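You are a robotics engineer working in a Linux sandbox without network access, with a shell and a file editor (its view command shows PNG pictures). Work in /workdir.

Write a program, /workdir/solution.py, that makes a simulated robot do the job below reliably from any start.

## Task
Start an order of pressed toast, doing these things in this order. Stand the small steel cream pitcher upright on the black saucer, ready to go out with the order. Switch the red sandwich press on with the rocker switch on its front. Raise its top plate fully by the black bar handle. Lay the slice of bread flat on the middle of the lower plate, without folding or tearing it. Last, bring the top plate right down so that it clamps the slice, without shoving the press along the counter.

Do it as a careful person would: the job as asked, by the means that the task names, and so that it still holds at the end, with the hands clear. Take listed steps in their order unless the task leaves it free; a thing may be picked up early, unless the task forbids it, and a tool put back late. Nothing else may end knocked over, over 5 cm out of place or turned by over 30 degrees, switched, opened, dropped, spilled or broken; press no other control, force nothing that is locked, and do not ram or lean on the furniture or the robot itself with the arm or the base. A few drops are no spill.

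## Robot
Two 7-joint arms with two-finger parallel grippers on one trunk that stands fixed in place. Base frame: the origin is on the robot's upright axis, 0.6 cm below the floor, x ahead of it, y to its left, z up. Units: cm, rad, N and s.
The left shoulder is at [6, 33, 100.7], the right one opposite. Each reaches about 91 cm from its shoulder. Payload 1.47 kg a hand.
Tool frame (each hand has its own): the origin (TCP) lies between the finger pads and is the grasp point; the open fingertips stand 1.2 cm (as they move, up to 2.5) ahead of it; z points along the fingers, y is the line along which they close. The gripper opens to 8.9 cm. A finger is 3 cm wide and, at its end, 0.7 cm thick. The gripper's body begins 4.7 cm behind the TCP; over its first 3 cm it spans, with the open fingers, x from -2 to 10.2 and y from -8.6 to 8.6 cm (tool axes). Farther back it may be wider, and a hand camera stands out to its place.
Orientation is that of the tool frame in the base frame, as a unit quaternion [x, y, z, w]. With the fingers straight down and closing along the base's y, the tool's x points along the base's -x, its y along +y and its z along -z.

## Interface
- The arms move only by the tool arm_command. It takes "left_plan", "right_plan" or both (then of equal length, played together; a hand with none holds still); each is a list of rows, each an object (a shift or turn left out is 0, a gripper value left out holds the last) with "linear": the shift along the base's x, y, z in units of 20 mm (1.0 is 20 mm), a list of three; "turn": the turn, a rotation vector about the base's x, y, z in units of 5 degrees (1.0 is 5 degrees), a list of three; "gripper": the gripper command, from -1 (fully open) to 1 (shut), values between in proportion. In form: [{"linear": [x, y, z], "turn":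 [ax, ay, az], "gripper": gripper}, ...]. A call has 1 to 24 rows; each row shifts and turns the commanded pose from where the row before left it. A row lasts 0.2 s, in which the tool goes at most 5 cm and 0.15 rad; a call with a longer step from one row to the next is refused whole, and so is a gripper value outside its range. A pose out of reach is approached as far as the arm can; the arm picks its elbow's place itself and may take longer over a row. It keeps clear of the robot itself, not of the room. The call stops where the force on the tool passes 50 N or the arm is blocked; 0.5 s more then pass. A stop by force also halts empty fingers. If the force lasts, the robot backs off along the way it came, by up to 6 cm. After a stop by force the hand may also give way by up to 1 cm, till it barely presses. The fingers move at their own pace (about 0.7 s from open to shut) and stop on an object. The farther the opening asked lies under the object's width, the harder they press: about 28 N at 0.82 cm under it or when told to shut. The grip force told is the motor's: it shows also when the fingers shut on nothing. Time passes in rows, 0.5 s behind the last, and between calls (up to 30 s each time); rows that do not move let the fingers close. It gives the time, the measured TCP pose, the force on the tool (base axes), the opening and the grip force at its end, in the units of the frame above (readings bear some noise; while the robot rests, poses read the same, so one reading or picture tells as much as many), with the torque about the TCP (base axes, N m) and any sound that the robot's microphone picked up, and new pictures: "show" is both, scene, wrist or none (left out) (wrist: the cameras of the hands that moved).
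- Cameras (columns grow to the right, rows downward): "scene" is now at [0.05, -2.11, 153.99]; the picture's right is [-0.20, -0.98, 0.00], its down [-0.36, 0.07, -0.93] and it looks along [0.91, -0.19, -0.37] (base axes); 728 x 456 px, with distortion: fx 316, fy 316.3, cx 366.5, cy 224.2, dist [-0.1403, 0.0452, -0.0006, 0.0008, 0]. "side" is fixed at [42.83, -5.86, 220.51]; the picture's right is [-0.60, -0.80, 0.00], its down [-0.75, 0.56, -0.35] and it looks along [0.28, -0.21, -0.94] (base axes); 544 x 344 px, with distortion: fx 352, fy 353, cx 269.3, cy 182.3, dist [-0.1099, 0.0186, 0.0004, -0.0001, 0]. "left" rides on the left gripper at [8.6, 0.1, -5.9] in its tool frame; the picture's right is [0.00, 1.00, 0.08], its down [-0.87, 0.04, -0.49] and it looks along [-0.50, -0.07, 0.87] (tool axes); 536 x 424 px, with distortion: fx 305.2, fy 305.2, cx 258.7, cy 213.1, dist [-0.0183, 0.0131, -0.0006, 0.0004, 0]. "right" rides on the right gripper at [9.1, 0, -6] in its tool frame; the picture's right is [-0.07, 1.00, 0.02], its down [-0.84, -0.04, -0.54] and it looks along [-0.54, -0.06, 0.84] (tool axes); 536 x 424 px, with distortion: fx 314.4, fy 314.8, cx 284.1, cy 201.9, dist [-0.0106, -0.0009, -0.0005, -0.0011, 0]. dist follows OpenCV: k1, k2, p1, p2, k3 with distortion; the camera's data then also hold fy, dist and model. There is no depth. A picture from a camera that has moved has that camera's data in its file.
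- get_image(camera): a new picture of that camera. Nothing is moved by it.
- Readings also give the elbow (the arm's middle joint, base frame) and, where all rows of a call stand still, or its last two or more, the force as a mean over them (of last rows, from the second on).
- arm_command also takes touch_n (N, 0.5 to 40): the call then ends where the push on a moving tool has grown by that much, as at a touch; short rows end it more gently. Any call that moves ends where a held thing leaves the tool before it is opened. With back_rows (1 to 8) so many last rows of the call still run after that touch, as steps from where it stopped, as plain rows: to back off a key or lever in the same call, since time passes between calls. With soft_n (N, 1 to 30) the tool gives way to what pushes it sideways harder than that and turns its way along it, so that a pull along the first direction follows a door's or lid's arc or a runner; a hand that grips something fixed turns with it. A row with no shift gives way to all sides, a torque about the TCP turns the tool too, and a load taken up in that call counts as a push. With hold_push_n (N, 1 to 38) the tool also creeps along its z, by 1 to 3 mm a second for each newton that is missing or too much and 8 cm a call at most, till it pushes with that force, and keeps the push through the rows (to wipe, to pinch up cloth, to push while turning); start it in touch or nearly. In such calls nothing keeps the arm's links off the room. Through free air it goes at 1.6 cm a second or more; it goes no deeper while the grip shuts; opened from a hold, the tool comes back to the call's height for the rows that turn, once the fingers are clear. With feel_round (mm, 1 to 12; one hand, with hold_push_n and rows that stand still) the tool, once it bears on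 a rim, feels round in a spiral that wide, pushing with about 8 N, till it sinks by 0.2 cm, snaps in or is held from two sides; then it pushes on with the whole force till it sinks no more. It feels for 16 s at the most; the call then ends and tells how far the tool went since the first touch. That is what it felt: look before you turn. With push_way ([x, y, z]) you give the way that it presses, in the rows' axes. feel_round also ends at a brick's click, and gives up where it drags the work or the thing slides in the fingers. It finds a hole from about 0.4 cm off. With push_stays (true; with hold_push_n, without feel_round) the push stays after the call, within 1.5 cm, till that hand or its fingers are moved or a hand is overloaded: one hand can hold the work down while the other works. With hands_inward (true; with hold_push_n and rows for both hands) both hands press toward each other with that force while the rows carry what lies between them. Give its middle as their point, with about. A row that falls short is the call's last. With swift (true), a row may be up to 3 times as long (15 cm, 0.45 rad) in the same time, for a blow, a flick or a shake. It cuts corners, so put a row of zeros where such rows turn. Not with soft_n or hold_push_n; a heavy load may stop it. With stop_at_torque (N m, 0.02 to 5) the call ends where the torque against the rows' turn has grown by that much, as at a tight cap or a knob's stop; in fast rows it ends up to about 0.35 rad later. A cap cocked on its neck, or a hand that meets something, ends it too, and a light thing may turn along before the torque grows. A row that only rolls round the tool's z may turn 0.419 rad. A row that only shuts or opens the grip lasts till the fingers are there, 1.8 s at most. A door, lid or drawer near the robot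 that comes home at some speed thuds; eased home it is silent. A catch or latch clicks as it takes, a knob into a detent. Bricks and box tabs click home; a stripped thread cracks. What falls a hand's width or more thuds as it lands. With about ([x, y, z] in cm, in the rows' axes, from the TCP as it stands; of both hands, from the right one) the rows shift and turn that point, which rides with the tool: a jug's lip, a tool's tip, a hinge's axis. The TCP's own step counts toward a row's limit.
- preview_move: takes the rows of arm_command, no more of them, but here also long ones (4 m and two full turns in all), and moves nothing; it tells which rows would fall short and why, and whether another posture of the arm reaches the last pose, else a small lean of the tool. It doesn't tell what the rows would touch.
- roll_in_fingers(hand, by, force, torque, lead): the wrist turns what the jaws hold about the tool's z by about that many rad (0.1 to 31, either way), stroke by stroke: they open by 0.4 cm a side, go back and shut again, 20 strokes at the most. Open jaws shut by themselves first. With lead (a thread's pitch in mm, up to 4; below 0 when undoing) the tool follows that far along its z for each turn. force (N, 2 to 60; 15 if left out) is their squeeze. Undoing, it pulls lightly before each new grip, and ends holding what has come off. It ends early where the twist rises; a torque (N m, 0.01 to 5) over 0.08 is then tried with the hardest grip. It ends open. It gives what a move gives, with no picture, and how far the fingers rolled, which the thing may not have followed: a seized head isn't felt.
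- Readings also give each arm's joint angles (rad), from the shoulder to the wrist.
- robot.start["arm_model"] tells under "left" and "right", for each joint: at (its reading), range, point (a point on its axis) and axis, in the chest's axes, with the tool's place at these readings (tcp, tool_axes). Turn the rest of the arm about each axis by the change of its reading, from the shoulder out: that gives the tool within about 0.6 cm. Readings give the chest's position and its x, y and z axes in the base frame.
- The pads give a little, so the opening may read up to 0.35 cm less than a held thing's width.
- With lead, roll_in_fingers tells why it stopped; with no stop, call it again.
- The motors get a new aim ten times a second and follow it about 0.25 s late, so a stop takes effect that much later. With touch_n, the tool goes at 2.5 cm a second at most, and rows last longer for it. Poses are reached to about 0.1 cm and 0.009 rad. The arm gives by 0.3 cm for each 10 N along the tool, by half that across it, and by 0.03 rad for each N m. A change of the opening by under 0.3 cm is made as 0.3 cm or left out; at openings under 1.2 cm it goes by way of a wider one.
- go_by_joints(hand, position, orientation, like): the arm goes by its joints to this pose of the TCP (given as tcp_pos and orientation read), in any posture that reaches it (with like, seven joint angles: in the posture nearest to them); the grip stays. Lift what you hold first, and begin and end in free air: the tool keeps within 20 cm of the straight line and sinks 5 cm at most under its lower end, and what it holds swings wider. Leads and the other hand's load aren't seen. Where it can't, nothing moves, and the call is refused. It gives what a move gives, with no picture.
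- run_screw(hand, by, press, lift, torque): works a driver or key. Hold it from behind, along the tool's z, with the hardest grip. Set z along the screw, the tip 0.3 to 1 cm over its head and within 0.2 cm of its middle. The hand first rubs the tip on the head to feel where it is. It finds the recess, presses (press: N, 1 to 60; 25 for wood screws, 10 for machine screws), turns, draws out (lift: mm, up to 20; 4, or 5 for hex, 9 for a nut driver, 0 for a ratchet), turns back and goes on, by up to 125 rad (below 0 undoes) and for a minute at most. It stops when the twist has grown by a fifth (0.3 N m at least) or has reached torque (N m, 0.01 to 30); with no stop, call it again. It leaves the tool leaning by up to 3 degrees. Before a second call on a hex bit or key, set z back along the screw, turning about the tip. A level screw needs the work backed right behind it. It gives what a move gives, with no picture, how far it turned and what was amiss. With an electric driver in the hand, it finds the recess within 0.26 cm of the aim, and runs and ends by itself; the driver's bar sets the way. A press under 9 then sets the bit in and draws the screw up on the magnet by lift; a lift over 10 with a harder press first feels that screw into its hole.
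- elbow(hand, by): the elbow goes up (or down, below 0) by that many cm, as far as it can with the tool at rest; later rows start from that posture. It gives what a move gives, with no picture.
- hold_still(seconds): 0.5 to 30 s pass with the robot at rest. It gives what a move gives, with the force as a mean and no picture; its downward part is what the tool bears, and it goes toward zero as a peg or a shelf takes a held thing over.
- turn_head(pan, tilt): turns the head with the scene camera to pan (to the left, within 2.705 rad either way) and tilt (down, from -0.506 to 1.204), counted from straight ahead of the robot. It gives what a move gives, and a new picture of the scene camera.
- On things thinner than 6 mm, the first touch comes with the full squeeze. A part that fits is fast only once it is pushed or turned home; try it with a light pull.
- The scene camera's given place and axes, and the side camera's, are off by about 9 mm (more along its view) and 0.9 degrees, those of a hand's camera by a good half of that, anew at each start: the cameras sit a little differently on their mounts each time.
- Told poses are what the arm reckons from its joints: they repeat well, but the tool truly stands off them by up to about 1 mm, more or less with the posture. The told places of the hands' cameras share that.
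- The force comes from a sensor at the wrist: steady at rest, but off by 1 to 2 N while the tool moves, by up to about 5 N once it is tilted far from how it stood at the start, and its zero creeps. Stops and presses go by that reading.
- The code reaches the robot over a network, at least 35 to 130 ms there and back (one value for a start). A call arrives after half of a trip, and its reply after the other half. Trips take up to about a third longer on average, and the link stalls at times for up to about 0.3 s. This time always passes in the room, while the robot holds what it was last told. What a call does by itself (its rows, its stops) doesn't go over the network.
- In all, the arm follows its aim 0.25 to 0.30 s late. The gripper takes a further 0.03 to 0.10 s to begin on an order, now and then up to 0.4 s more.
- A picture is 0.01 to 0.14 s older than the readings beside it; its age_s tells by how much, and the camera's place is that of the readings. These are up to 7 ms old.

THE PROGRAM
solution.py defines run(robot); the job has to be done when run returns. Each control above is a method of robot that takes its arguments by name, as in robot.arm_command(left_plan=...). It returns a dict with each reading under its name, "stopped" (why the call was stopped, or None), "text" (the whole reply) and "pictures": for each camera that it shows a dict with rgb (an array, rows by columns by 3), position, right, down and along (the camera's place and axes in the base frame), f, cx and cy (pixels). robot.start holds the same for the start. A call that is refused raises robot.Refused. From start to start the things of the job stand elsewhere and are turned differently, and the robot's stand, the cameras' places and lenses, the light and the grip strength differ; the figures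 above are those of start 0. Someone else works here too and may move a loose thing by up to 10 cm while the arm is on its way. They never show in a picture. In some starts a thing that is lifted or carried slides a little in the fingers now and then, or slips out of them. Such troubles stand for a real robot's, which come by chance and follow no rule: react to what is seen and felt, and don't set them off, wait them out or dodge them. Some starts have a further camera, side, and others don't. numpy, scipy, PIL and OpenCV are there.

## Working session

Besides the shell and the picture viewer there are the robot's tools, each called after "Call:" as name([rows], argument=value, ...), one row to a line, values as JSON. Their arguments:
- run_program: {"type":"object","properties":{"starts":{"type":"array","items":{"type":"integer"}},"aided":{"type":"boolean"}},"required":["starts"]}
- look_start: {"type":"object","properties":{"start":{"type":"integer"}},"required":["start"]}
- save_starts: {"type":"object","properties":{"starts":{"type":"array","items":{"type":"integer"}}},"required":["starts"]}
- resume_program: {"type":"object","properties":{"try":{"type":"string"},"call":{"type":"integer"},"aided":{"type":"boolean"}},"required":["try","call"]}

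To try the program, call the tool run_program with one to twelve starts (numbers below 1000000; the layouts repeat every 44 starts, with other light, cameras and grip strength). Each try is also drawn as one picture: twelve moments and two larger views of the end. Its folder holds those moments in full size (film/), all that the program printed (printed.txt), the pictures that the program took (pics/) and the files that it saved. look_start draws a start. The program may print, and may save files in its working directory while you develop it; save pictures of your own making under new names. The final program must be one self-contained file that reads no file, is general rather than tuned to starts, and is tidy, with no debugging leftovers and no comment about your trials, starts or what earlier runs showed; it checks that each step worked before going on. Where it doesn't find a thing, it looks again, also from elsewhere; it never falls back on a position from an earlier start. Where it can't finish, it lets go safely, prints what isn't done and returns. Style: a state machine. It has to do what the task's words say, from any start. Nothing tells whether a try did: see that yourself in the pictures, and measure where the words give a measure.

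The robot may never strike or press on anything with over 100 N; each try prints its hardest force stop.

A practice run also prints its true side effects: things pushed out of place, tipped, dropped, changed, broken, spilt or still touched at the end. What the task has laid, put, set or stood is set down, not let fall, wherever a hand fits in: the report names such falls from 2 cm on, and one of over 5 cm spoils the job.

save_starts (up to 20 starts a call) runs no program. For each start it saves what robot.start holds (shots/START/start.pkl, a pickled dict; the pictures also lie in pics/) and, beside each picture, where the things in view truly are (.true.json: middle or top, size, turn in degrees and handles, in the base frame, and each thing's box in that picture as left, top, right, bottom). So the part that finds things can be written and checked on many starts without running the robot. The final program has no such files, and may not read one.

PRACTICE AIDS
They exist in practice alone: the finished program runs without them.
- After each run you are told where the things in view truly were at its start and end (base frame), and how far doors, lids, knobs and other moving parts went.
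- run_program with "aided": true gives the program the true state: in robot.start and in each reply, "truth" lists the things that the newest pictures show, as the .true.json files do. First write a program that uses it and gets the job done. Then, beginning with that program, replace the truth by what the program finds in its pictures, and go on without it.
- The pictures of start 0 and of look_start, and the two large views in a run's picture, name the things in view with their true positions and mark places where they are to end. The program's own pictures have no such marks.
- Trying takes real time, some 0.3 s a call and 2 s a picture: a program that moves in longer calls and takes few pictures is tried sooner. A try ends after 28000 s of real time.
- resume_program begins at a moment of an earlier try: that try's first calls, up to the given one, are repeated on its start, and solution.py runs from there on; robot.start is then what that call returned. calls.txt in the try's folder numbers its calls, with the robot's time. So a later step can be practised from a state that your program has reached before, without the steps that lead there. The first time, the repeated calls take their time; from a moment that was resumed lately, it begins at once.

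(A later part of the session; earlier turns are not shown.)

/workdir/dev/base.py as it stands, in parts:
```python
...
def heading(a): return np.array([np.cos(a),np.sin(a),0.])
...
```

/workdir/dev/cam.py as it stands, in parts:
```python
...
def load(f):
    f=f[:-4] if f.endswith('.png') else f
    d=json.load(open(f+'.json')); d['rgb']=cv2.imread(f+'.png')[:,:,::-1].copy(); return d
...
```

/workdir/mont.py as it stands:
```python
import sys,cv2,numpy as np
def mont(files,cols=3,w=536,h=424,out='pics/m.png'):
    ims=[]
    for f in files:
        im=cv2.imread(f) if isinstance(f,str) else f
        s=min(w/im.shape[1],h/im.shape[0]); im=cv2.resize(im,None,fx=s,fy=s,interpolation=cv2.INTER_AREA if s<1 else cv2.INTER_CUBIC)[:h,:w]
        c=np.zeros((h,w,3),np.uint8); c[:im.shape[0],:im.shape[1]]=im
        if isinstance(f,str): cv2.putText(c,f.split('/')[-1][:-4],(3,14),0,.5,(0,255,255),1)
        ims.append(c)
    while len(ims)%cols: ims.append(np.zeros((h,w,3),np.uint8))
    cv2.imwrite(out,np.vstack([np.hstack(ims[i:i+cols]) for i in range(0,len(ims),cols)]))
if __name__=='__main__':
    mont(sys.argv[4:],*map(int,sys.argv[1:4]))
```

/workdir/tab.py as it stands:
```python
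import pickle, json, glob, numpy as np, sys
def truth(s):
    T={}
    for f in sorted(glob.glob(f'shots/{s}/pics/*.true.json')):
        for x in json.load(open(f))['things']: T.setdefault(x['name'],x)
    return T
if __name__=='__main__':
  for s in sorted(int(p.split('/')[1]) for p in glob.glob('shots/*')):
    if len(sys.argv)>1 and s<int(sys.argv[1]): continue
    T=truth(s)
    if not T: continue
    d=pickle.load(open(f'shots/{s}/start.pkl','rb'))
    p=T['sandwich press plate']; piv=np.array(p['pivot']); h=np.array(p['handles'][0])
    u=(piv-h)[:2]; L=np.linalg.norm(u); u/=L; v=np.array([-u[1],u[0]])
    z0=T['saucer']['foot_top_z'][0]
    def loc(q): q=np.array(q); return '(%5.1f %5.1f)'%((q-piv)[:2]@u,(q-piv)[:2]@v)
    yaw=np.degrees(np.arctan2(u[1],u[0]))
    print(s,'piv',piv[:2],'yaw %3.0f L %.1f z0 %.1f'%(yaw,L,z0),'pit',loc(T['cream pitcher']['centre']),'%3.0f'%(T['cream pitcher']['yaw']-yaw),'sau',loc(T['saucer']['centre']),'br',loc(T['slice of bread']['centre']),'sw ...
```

View /workdir/pics/m.png

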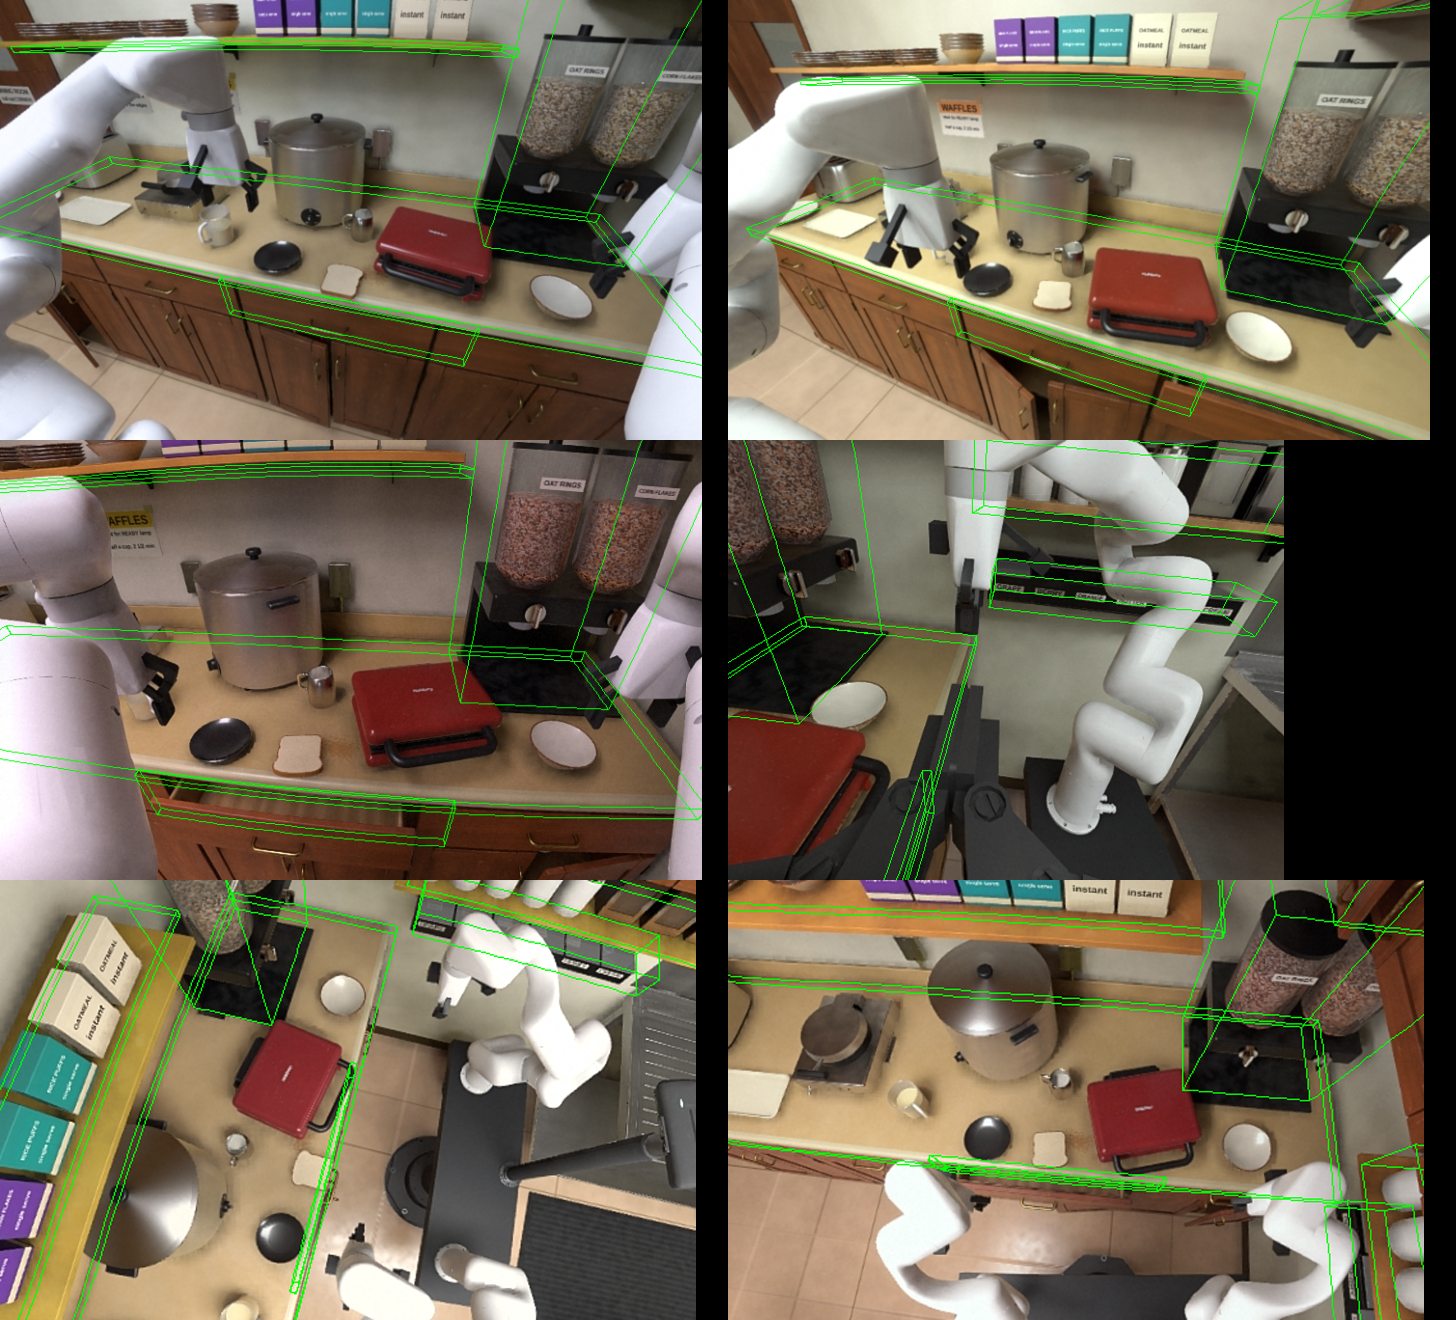

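```bash
cd /workdir; mkdir -p src; cat > src/a_geom.py <<'E'
"""Starts an order of pressed toast.

A state machine stands the cream pitcher on the saucer, switches the sandwich
press on, raises its top plate, lays the slice of bread on the lower plate and
brings the top plate down. Things are found with the head camera, measured with
the hand cameras and by touch, and every move is first tried on a model of the
arms and of what stands around them. Lengths are in cm and forces in N; angles
of tools and things are in degrees, those of joints in rad.
"""
import itertools

import cv2
import numpy as np
from scipy import ndimage
from scipy.spatial.transform import Rotation

# ---------------------------------------------------------------- geometry

UP = np.array([0.0, 0.0, 1.0])
HANDS = ("left", "right")
OPEN = 8.89


def unit(v):
    v = np.asarray(v, float)
    return v / (np.linalg.norm(v, axis=-1, keepdims=True) + 1e-12)


def sin(a):
    return np.sin(np.radians(a))


def cos(a):
    return np.cos(np.radians(a))


def wrap(a, period=360.0):
    return (a + period / 2) % period - period / 2


def xyz(x, y, z):
    return np.stack(np.broadcast_arrays(x, y, z), -1).astype(float)


def level(a):
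    """The level unit vector with that heading."""
    return xyz(cos(a), sin(a), 0.0)


def bearing(v):
    return float(np.degrees(np.arctan2(v[1], v[0])))


def turn(axis, a):
    return Rotation.from_rotvec(np.radians(a) * np.asarray(axis, float)).as_matrix()


def rotvec(R):
    return Rotation.from_matrix(R).as_rotvec()


def tool_frame(heading, pitch, roll=0.0):
    """Fingers along that heading, pitched down; at no roll the camera is on top."""
    z = level(heading) * cos(pitch) - UP * sin(pitch)
    x = level(heading) * sin(pitch) + UP * cos(pitch)
    return np.column_stack([x, np.cross(z, x), z]) @ turn(UP, roll)


def lead(opening):
    """How far the fingertips stand ahead of the TCP at that opening."""
    return np.sqrt(5.5 ** 2 - (opening / 2 - 0.9) ** 2) - 2.99


def between(start, end, step, swing):
    """Poses on the straight way from one (position, axes) to another, the last included."""
    shift, spin = end[0] - start[0], rotvec(end[1] @ start[1].T)
    n = int(max(1, np.ceil(np.linalg.norm(shift) / step), np.ceil(np.linalg.norm(spin) / swing)))
    parts = np.arange(1, n + 1)[:, None] / n
    return list(zip(start[0] + shift * parts, Rotation.from_rotvec(spin * parts).as_matrix() @ start[1]))


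E
cat > src/b_arm.py <<'E'
# ---------------------------------------------------------------- arm model

# Balls that cover the links: joints ahead of it, place from the shoulder with all joints at zero, radius.
LINK_BALLS = np.array([
    (2, 0, 5, 2, 6), (2, 0, 3, 10, 5.5), (2, 0, 0, 17, 5.2), (3, 1.5, -2, 23, 5.2),
    (3, 5.2, -5, 29.3, 5.5), (4, 5.2, 4, 29.3, 5.5), (4, 10, 3, 24, 5.2), (4, 13, 0, 18, 5),
    (4, 13, 0, 12, 4.6), (5, 13, 2, 6, 4.6), (5, 13, 5.5, 1, 4.2), (5, 13, 6, -4.9, 4.6),
    (6, 13, 0, -4.9, 4.8), (6, 20, 0, -4.5, 5), (6, 20.6, 0, -9.5, 4.4), (6, 20.6, 0, -14, 4.4)])


def hand_balls(opening):
    """Balls (x, y, z, radius) that cover the gripper in its tool frame; the first 24 are the fingers."""
    y, tip = opening / 2, lead(opening)
    knuckle = (0, np.interp(opening, (0, 3, OPEN), (4.5, 5.9, 7.9)),
               np.interp(opening, (0, 3, OPEN), (-4.5, -5.0, -7.1)), 1.0)
    pad = [(x, y + 0.35, tip - back, 0.4) for x in (-1.2, 0, 1.2) for back in (0.4, 1.9, 3.5)]
    finger = pad + [(0, y + 0.75, tip - back, 0.7) for back in (1.5, 2.7, 3.9)]
    side = [knuckle, (0, y + 1.1, tip - 4.7, 1.1), (0, y + 2.6, tip - 6.2, 1.1), (0, 3.2, -7.2, 2.5),
            (0.8, 2.3, -10.5, 3.0), (-0.8, 2.3, -10.5, 3.0), (0, 4.5, -17, 1.4), (-4.0, 1.0, -9.2, 1.4),
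            (-4.0, 1.0, -11.6, 1.4)]
    middle = [(0, 0, -8, 3.4), (0, 0, -13.5, 4.3), (5.3, 0, -10.8, 1.2), (7.2, 0, -9.5, 1.2), (9.5, 0, -7.6, 2.6)]
    mirror = np.array([1, -1, 1, 1])
    return np.vstack([finger, finger * mirror, side, side * mirror, middle])


class Arm:
    """Kinematics of one arm; all methods work on batches of joint angles."""

    def __init__(self, model, chest):
        self.limits = np.array(model["range"])
        self.points = np.array(model["point"]) + chest
        self.axes = unit(model["axis"])
        self.tcp = np.array(model["tcp"]) + chest
        self.tool = Rotation.from_matrix(np.array(model["tool_axes"]).T).as_matrix()
        spins, shifts = self.links(-np.array([model["at"]]))
        self.points = np.einsum("kij,kj->ki", spins[0, :7], self.points) + shifts[0, :7]
        self.axes = np.einsum("kij,kj->ki", spins[0, :7], self.axes)
        self.tcp, self.tool = spins[0, 7] @ self.tcp + shifts[0, 7], spins[0, 7] @ self.tool
        self.shoulder = self.points[0]
        self.sense = np.sign(self.axes[0, 2])

    def links(self, q):
        spins = np.tile(np.eye(3), (len(q), 8, 1, 1))
        shifts = np.zeros((len(q), 8, 3))
        for k, (point, axis) in enumerate(zip(self.points, self.axes)):
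            K = np.cross(np.eye(3), axis)
            a = q[:, k, None, None]
            spins[:, k + 1] = spins[:, k] @ (np.eye(3) + np.sin(a) * K + (1 - np.cos(a)) * (K @ K))
            shifts[:, k + 1] = shifts[:, k] + (spins[:, k] - spins[:, k + 1]) @ point
        return spins, shifts

    def pose(self, q):
        spins, shifts = self.links(q)
        return spins[:, 7] @ self.tcp + shifts[:, 7], spins[:, 7] @ self.tool

    def follow(self, q, position, axes, rounds=3):
        """Goes to a pose with the least joint motion; gives the joints and what is left of the way."""
        for k in range(rounds + 1):
            spins, shifts = self.links(q)
            tcp = spins[:, 7] @ self.tcp + shifts[:, 7]
            error = np.hstack([(position - tcp) / 30, rotvec(axes @ (spins[:, 7] @ self.tool).transpose(0, 2, 1))])
            if k == rounds:
                return q, 30 * np.linalg.norm(error, axis=1)
            lines = np.einsum("nkij,kj->nki", spins[:, :7], self.axes)
            points = np.einsum("nkij,kj->nki", spins[:, :7], self.points) + shifts[:, :7]
            J = np.concatenate([np.cross(lines, tcp[:, None] - points) / 30, lines], 2)
            step = (J @ np.linalg.solve(J.transpose(0, 2, 1) @ J + 1e-3 * np.eye(6), error[..., None]))[..., 0]
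            step /= np.maximum(1, np.abs(step).max(1, keepdims=True) / 0.4)
            q = np.clip(q + step, self.limits[:, 0] + 0.03, self.limits[:, 1] - 0.03)

    def balls(self, q, opening):
        """Centres and radii of the balls that cover gripper and links, in that order."""
        spins, shifts = self.links(q)
        hand = hand_balls(opening)
        link = LINK_BALLS[:, 0].astype(int)
        on_hand = (self.tcp + hand[:, :3] @ self.tool.T) @ spins[:, 7].transpose(0, 2, 1) + shifts[:, 7, None]
        on_links = np.einsum("nkij,kj->nki", spins[:, link], LINK_BALLS[:, 1:4] + self.shoulder) + shifts[:, link]
        return np.concatenate([on_hand, on_links], 1), np.r_[hand[:, 3], LINK_BALLS[:, 4]]


E
cat > lib.py <<'E'
import glob
for _f in sorted(glob.glob('/workdir/src/*.py')): exec(compile(open(_f).read(),_f,'exec'))
import pickle, json, sys, time
from mont import mont
from tab import truth
from dev.cam import load
def start(s): return pickle.load(open(f'/workdir/shots/{s}/start.pkl','rb'))
E
cat > t.py <<'E'
from lib import *
from dev.cam import Cam
np.set_printoptions(precision=3,suppress=True)
d=start(11); A={h:Arm(d['arm_model'][h],np.array(d['chest position'])) for h in HANDS}
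for h in HANDS: print((A[h].points-A[h].shoulder).round(1).tolist(),A[h].axes.round(2).tolist(),A[h].tool.round(2).tolist())
def track(h,q,way):
    a=A[h]; q=np.array([q]); p,R=a.pose(q); cur=(p[0],R[0]); print(p)
    for w in way:
        w=(np.array(w[0]),w[1])
        for p,R in between(cur,w,2,.07): q,e=a.follow(q,p,R)
        cur=w; print(q,e)
track('left',[0.279,-0.375,0.086,1.67,0.037,1.843,0.37],[([47.1,14.2,104.6],tool_frame(0,60))]); print('real [0.216, -0.431, 0.274, 2.396, -0.201, 0.709, 0.616]?')
track('right',[0.237,-0.424,0.016,1.71,0.003,1.854,0.255],[([35.7,-22,97.7],tool_frame(0,35)),([43.7,-14,116.7],tool_frame(0,45))]); print('real [0.833 -1.265 -0.325  3.143 -1.335  0.792  1.403] [ 1.112 -0.686 -0.302  2.306 -0.866  1.052  1.094]')
ims=[]
for s,cam in((0,'scene'),(4,'scene'),(13,'scene'),(7,'side')):
    d=start(s); c=Cam(d['pictures'][cam]); im=c.rgb[:,:,::-1].copy()
    for h in HANDS:
        a=Arm(d['arm_model'][h],np.array(d['chest position'])); C,r=a.balls(np.array([d[h+'_joint angles']]),OPEN)
        for p,rr in zip(C[0],r):
            n=unit(p-c.c)
            if n@c.A[2]<.45: continue
            e1=unit(np.cross(n,[.1,.2,1])); e2=np.cross(n,e1); t=np.arange(0,360,15)[:,None]
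            cv2.polylines(im,[c.px(p+rr*(e1*cos(t)+e2*sin(t))).round().astype(np.int32)],True,(0,200,0),1)
    ims.append(im)
mont(ims,2,728,440)
E
python3 t.py
```

```text
[[0.0, 0.0, 0.0], [-0.0, 0.0, 0.0], [-0.0, -0.0, 29.3], [5.3, 0.0, 29.3], [-2.5, -0.0, 63.5], [-2.5, -0.0, 63.5], [-10.1, -0.0, 73.2]] [[0.0, 0.0, -1.0], [0.0, 1.0, 0.0], [0.0, 0.0, -1.0], [-0.0, 1.0, 0.0], [-0.0, -0.0, -1.0], [-0.0, 1.0, -0.0], [-0.0, -0.0, -1.0]] [[-1.0, 0.0, 0.0], [-0.0, -1.0, 0.0], [0.0, 0.0, 1.0]]
[[0.0, 0.0, 0.0], [-0.0, 0.0, 0.0], [0.0, -0.0, 29.3], [5.2, 0.0, 29.3], [-2.5, 0.0, 63.6], [-2.5, 0.0, 63.6], [-10.1, -0.0, 73.3]] [[0.0, 0.0, 1.0], [0.0, 1.0, 0.0], [0.0, -0.0, 1.0], [-0.0, 1.0, -0.0], [0.0, 0.0, 1.0], [-0.0, 1.0, -0.0], [0.0, 0.0, 1.0]] [[-1.0, -0.0, 0.0], [0.0, -1.0, 0.0], [0.0, 0.0, 1.0]]
[[ 36.058  19.984 121.961]]
[[ 0.223 -0.433  0.264  2.402 -0.199  0.701  0.612]] [0.]
real [0.216, -0.431, 0.274, 2.396, -0.201, 0.709, 0.616]?
[[ 36.04  -25.062 121.963]]
[[ 0.299 -1.354  0.469  3.129 -0.11   0.359  0.704]] [8.962]
[[ 0.093 -0.732  0.4    2.371 -0.118  0.752  0.553]] [0.]
real [0.833 -1.265 -0.325  3.143 -1.335  0.792  1.403] [ 1.112 -0.686 -0.302  2.306 -0.866  1.052  1.094]
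```

View /workdir/pics/m.png

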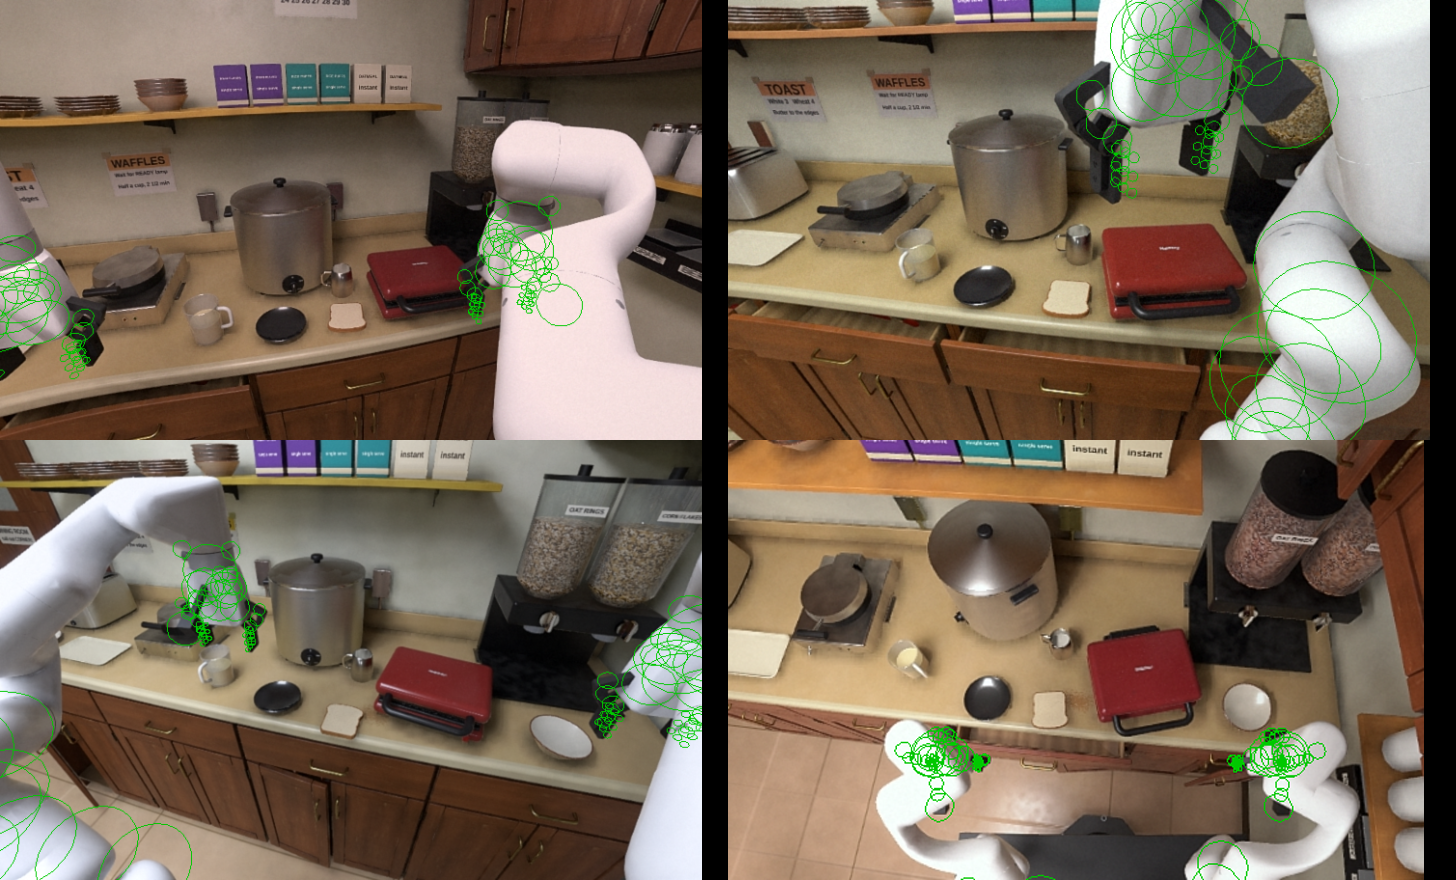

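```bash
cd /workdir; python3 - <<'E'
import re
s=open('src/b_arm.py').read()
a=s.index('LINK_BALLS = '); b=s.index('def hand_balls')
s=s[:a]+'''LINK_BALLS = np.array([
    (2, 0, 5, 2, 6), (2, 0, 5, 10, 5.5), (2, 0, 0, 17, 5.2), (3, 1.5, -1, 23, 5.2),
    (3, 5.2, 0, 29.3, 5.5), (4, 5.2, -6, 29.3, 5.5), (4, 1.5, -6, 35, 5), (4, -2.5, -3, 41, 5),
    (4, -2.5, 0, 47, 4.6), (5, -2.5, 0, 52, 4.6), (5, -2.5, 4, 57, 4.2), (5, -2.5, 4, 63.5, 4.6),
    (6, -2.5, -2, 63.5, 4.8), (6, -9.5, 0, 63, 5), (6, -10.1, 0, 68, 4.4), (6, -10.1, 0, 72.5, 4.4)])


'''+s[b:]
open('src/b_arm.py','w').write(s)
E
sed -i 's/^track(/#track(/; s/^for h in HANDS: print/#/' t.py; sed -i "s/(4,'scene'),(13,'scene'),(7,'side')/(16,'scene'),(13,'scene'),(7,'side'),(13,'side'),(3,'side')/" t.py; python3 t.py
```

```text
(no output)
```

View /workdir/pics/m.png

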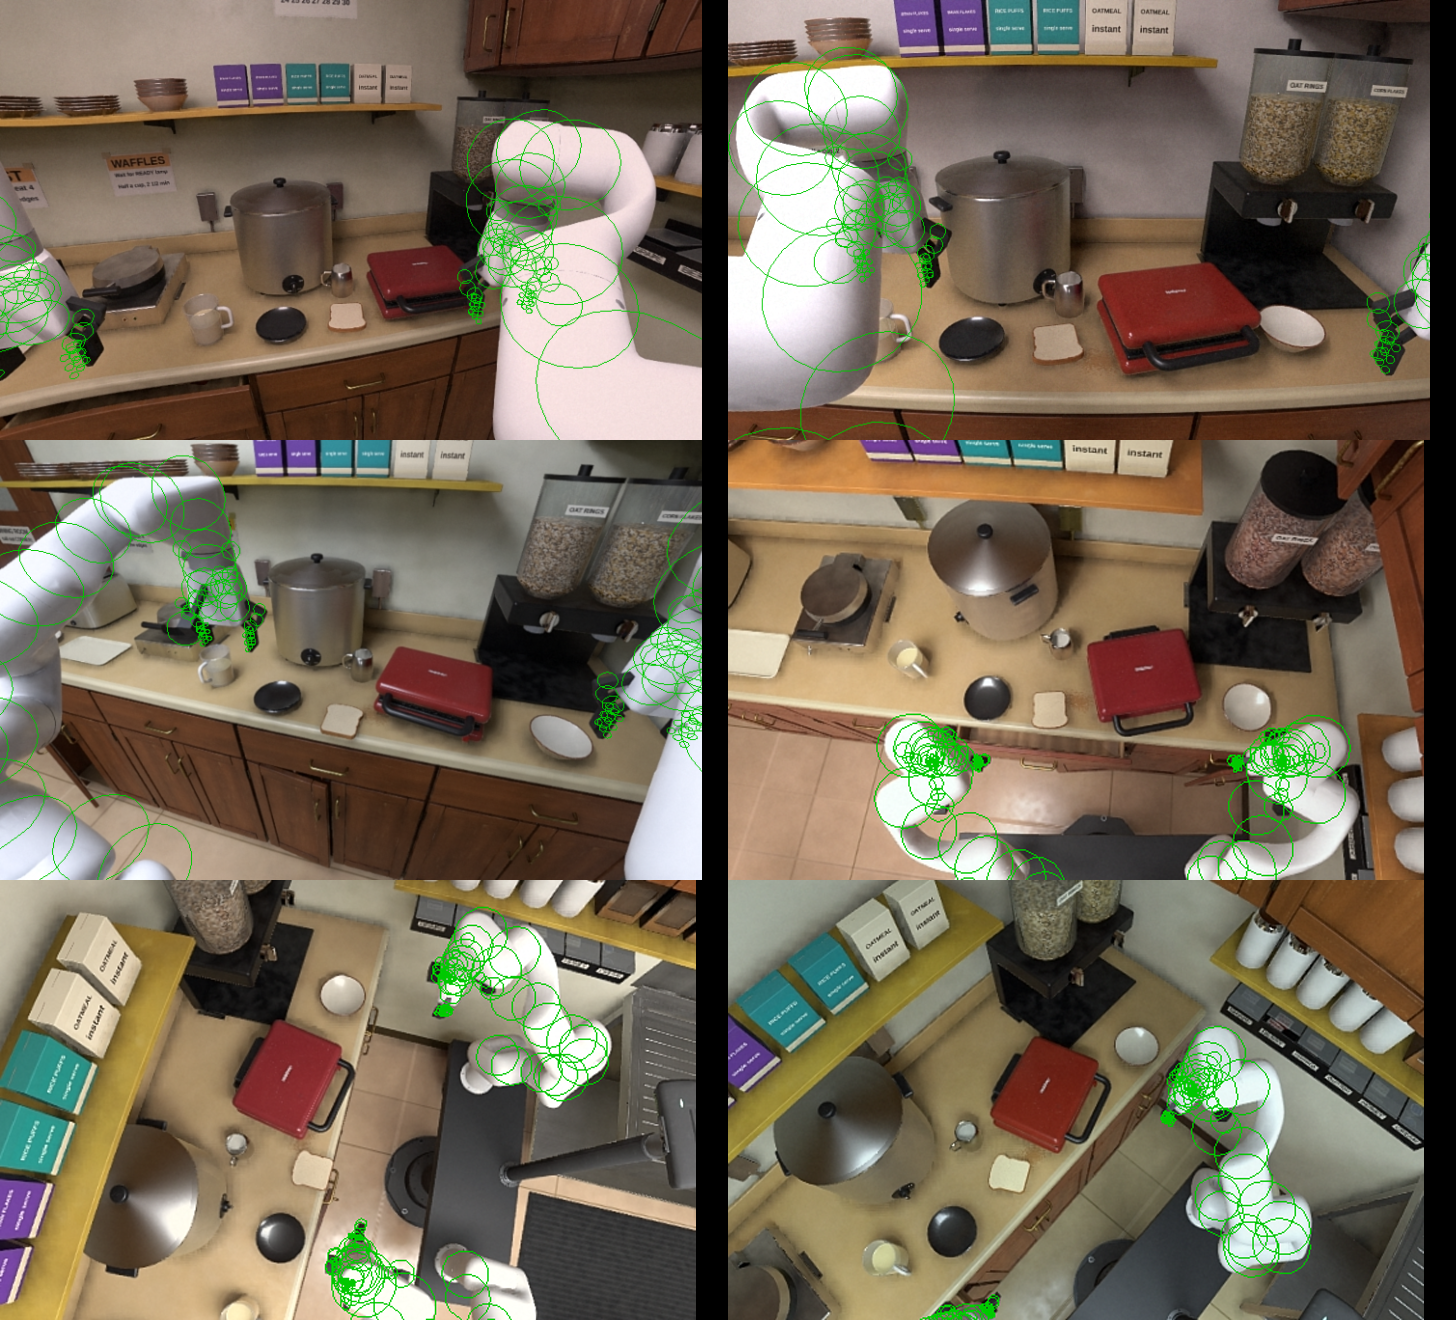

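```bash
cd /workdir; cat > t.py <<'E'
from lib import *
from dev.cam import Cam
rng={2:(-8,22),3:(14,38),4:(22,50),5:(44,72),6:(56,76)}
G={k:np.stack(np.meshgrid(np.arange(-18,14.),np.arange(-15,16.),np.arange(*v,1.),indexing='ij'),-1) for k,v in rng.items()}
hit={k:0 for k in rng}; cnt={k:0 for k in rng}
for s in range(20):
    d=start(s)
    for cam in('scene','side'):
        c=Cam(d['pictures'][cam]); im=c.rgb.astype(float); H,W=im.shape[:2]
        As={h:Arm(d['arm_model'][h],np.array(d['chest position'])) for h in HANDS}
        def samp(P,img):
            X=(P-c.c)@c.A.T; ok=(X[:,2]>3)&(np.hypot(X[:,0],X[:,1])<1.7*X[:,2]); uv=np.nan_to_num(c.px(P)).clip(-9,9999).round().astype(int)
            ok&=(uv[:,0]>=0)&(uv[:,0]<W)&(uv[:,1]>=0)&(uv[:,1]<H); uv[~ok]=0
            return img[uv[:,1],uv[:,0]],ok
        P=np.vstack([As[h].balls(np.array([d[h+'_joint angles']]),OPEN)[0][0,[-3,-4,-12]] for h in HANDS]); v,ok=samp(P,im)
        if not ok.any(): continue
        wh=np.median(v[ok],0); n=im/wh; m=(n.min(2)>.55)&(n.max(2)/(n.min(2)+1e-3)<1.14)
        for h in HANDS:
            a=As[h]; S,T=a.links(np.array([d[h+'_joint angles']]))
            for k in rng:
                P=(G[k].reshape(-1,3)+a.shoulder)@S[0,k].T+T[0,k]; v,ok=samp(P,m); hit[k]=hit[k]+(v&ok); cnt[k]=cnt[k]+ok
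ims=[]
for ax in(0,1):
  row=[]
  for k in rng:
    f=(hit[k]/(cnt[k]+1)).reshape(G[k].shape[:3]); f=np.clip((f/f.max()-.6)/.4,0,1).max(ax).T
    im=cv2.cvtColor(cv2.resize((f*255).astype(np.uint8),None,fx=9,fy=9,interpolation=0),cv2.COLOR_GRAY2BGR)
    for b in LINK_BALLS:
        if b[0]==k: cv2.circle(im,(int(((b[2]+15.5) if ax==0 else (b[1]+18.5))*9),int((b[3]-rng[k][0]+.5)*9)),int(b[4]*9),(0,255,0))
    c=np.zeros((280,290,3),np.uint8); c[:im.shape[0],:im.shape[1]]=im; ims.append(c)
mont(ims,5,290,280)
E
python3 t.py
```

```text
(no output)
```

View /workdir/pics/m.png

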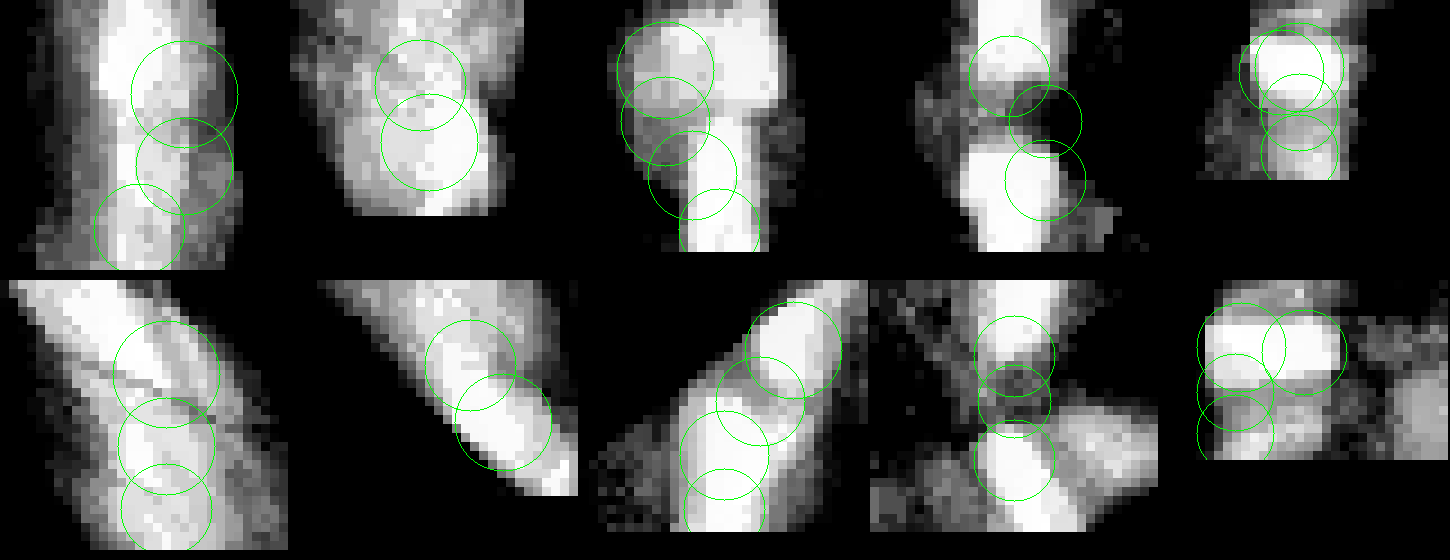

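```bash
cd /workdir; sed -i 's/P=(G\[k\].reshape(-1,3)+a.shoulder)/P=(G[k].reshape(-1,3)*[1,a.sense,1]+a.shoulder)/' t.py; python3 t.py
```

```text
(no output)
```

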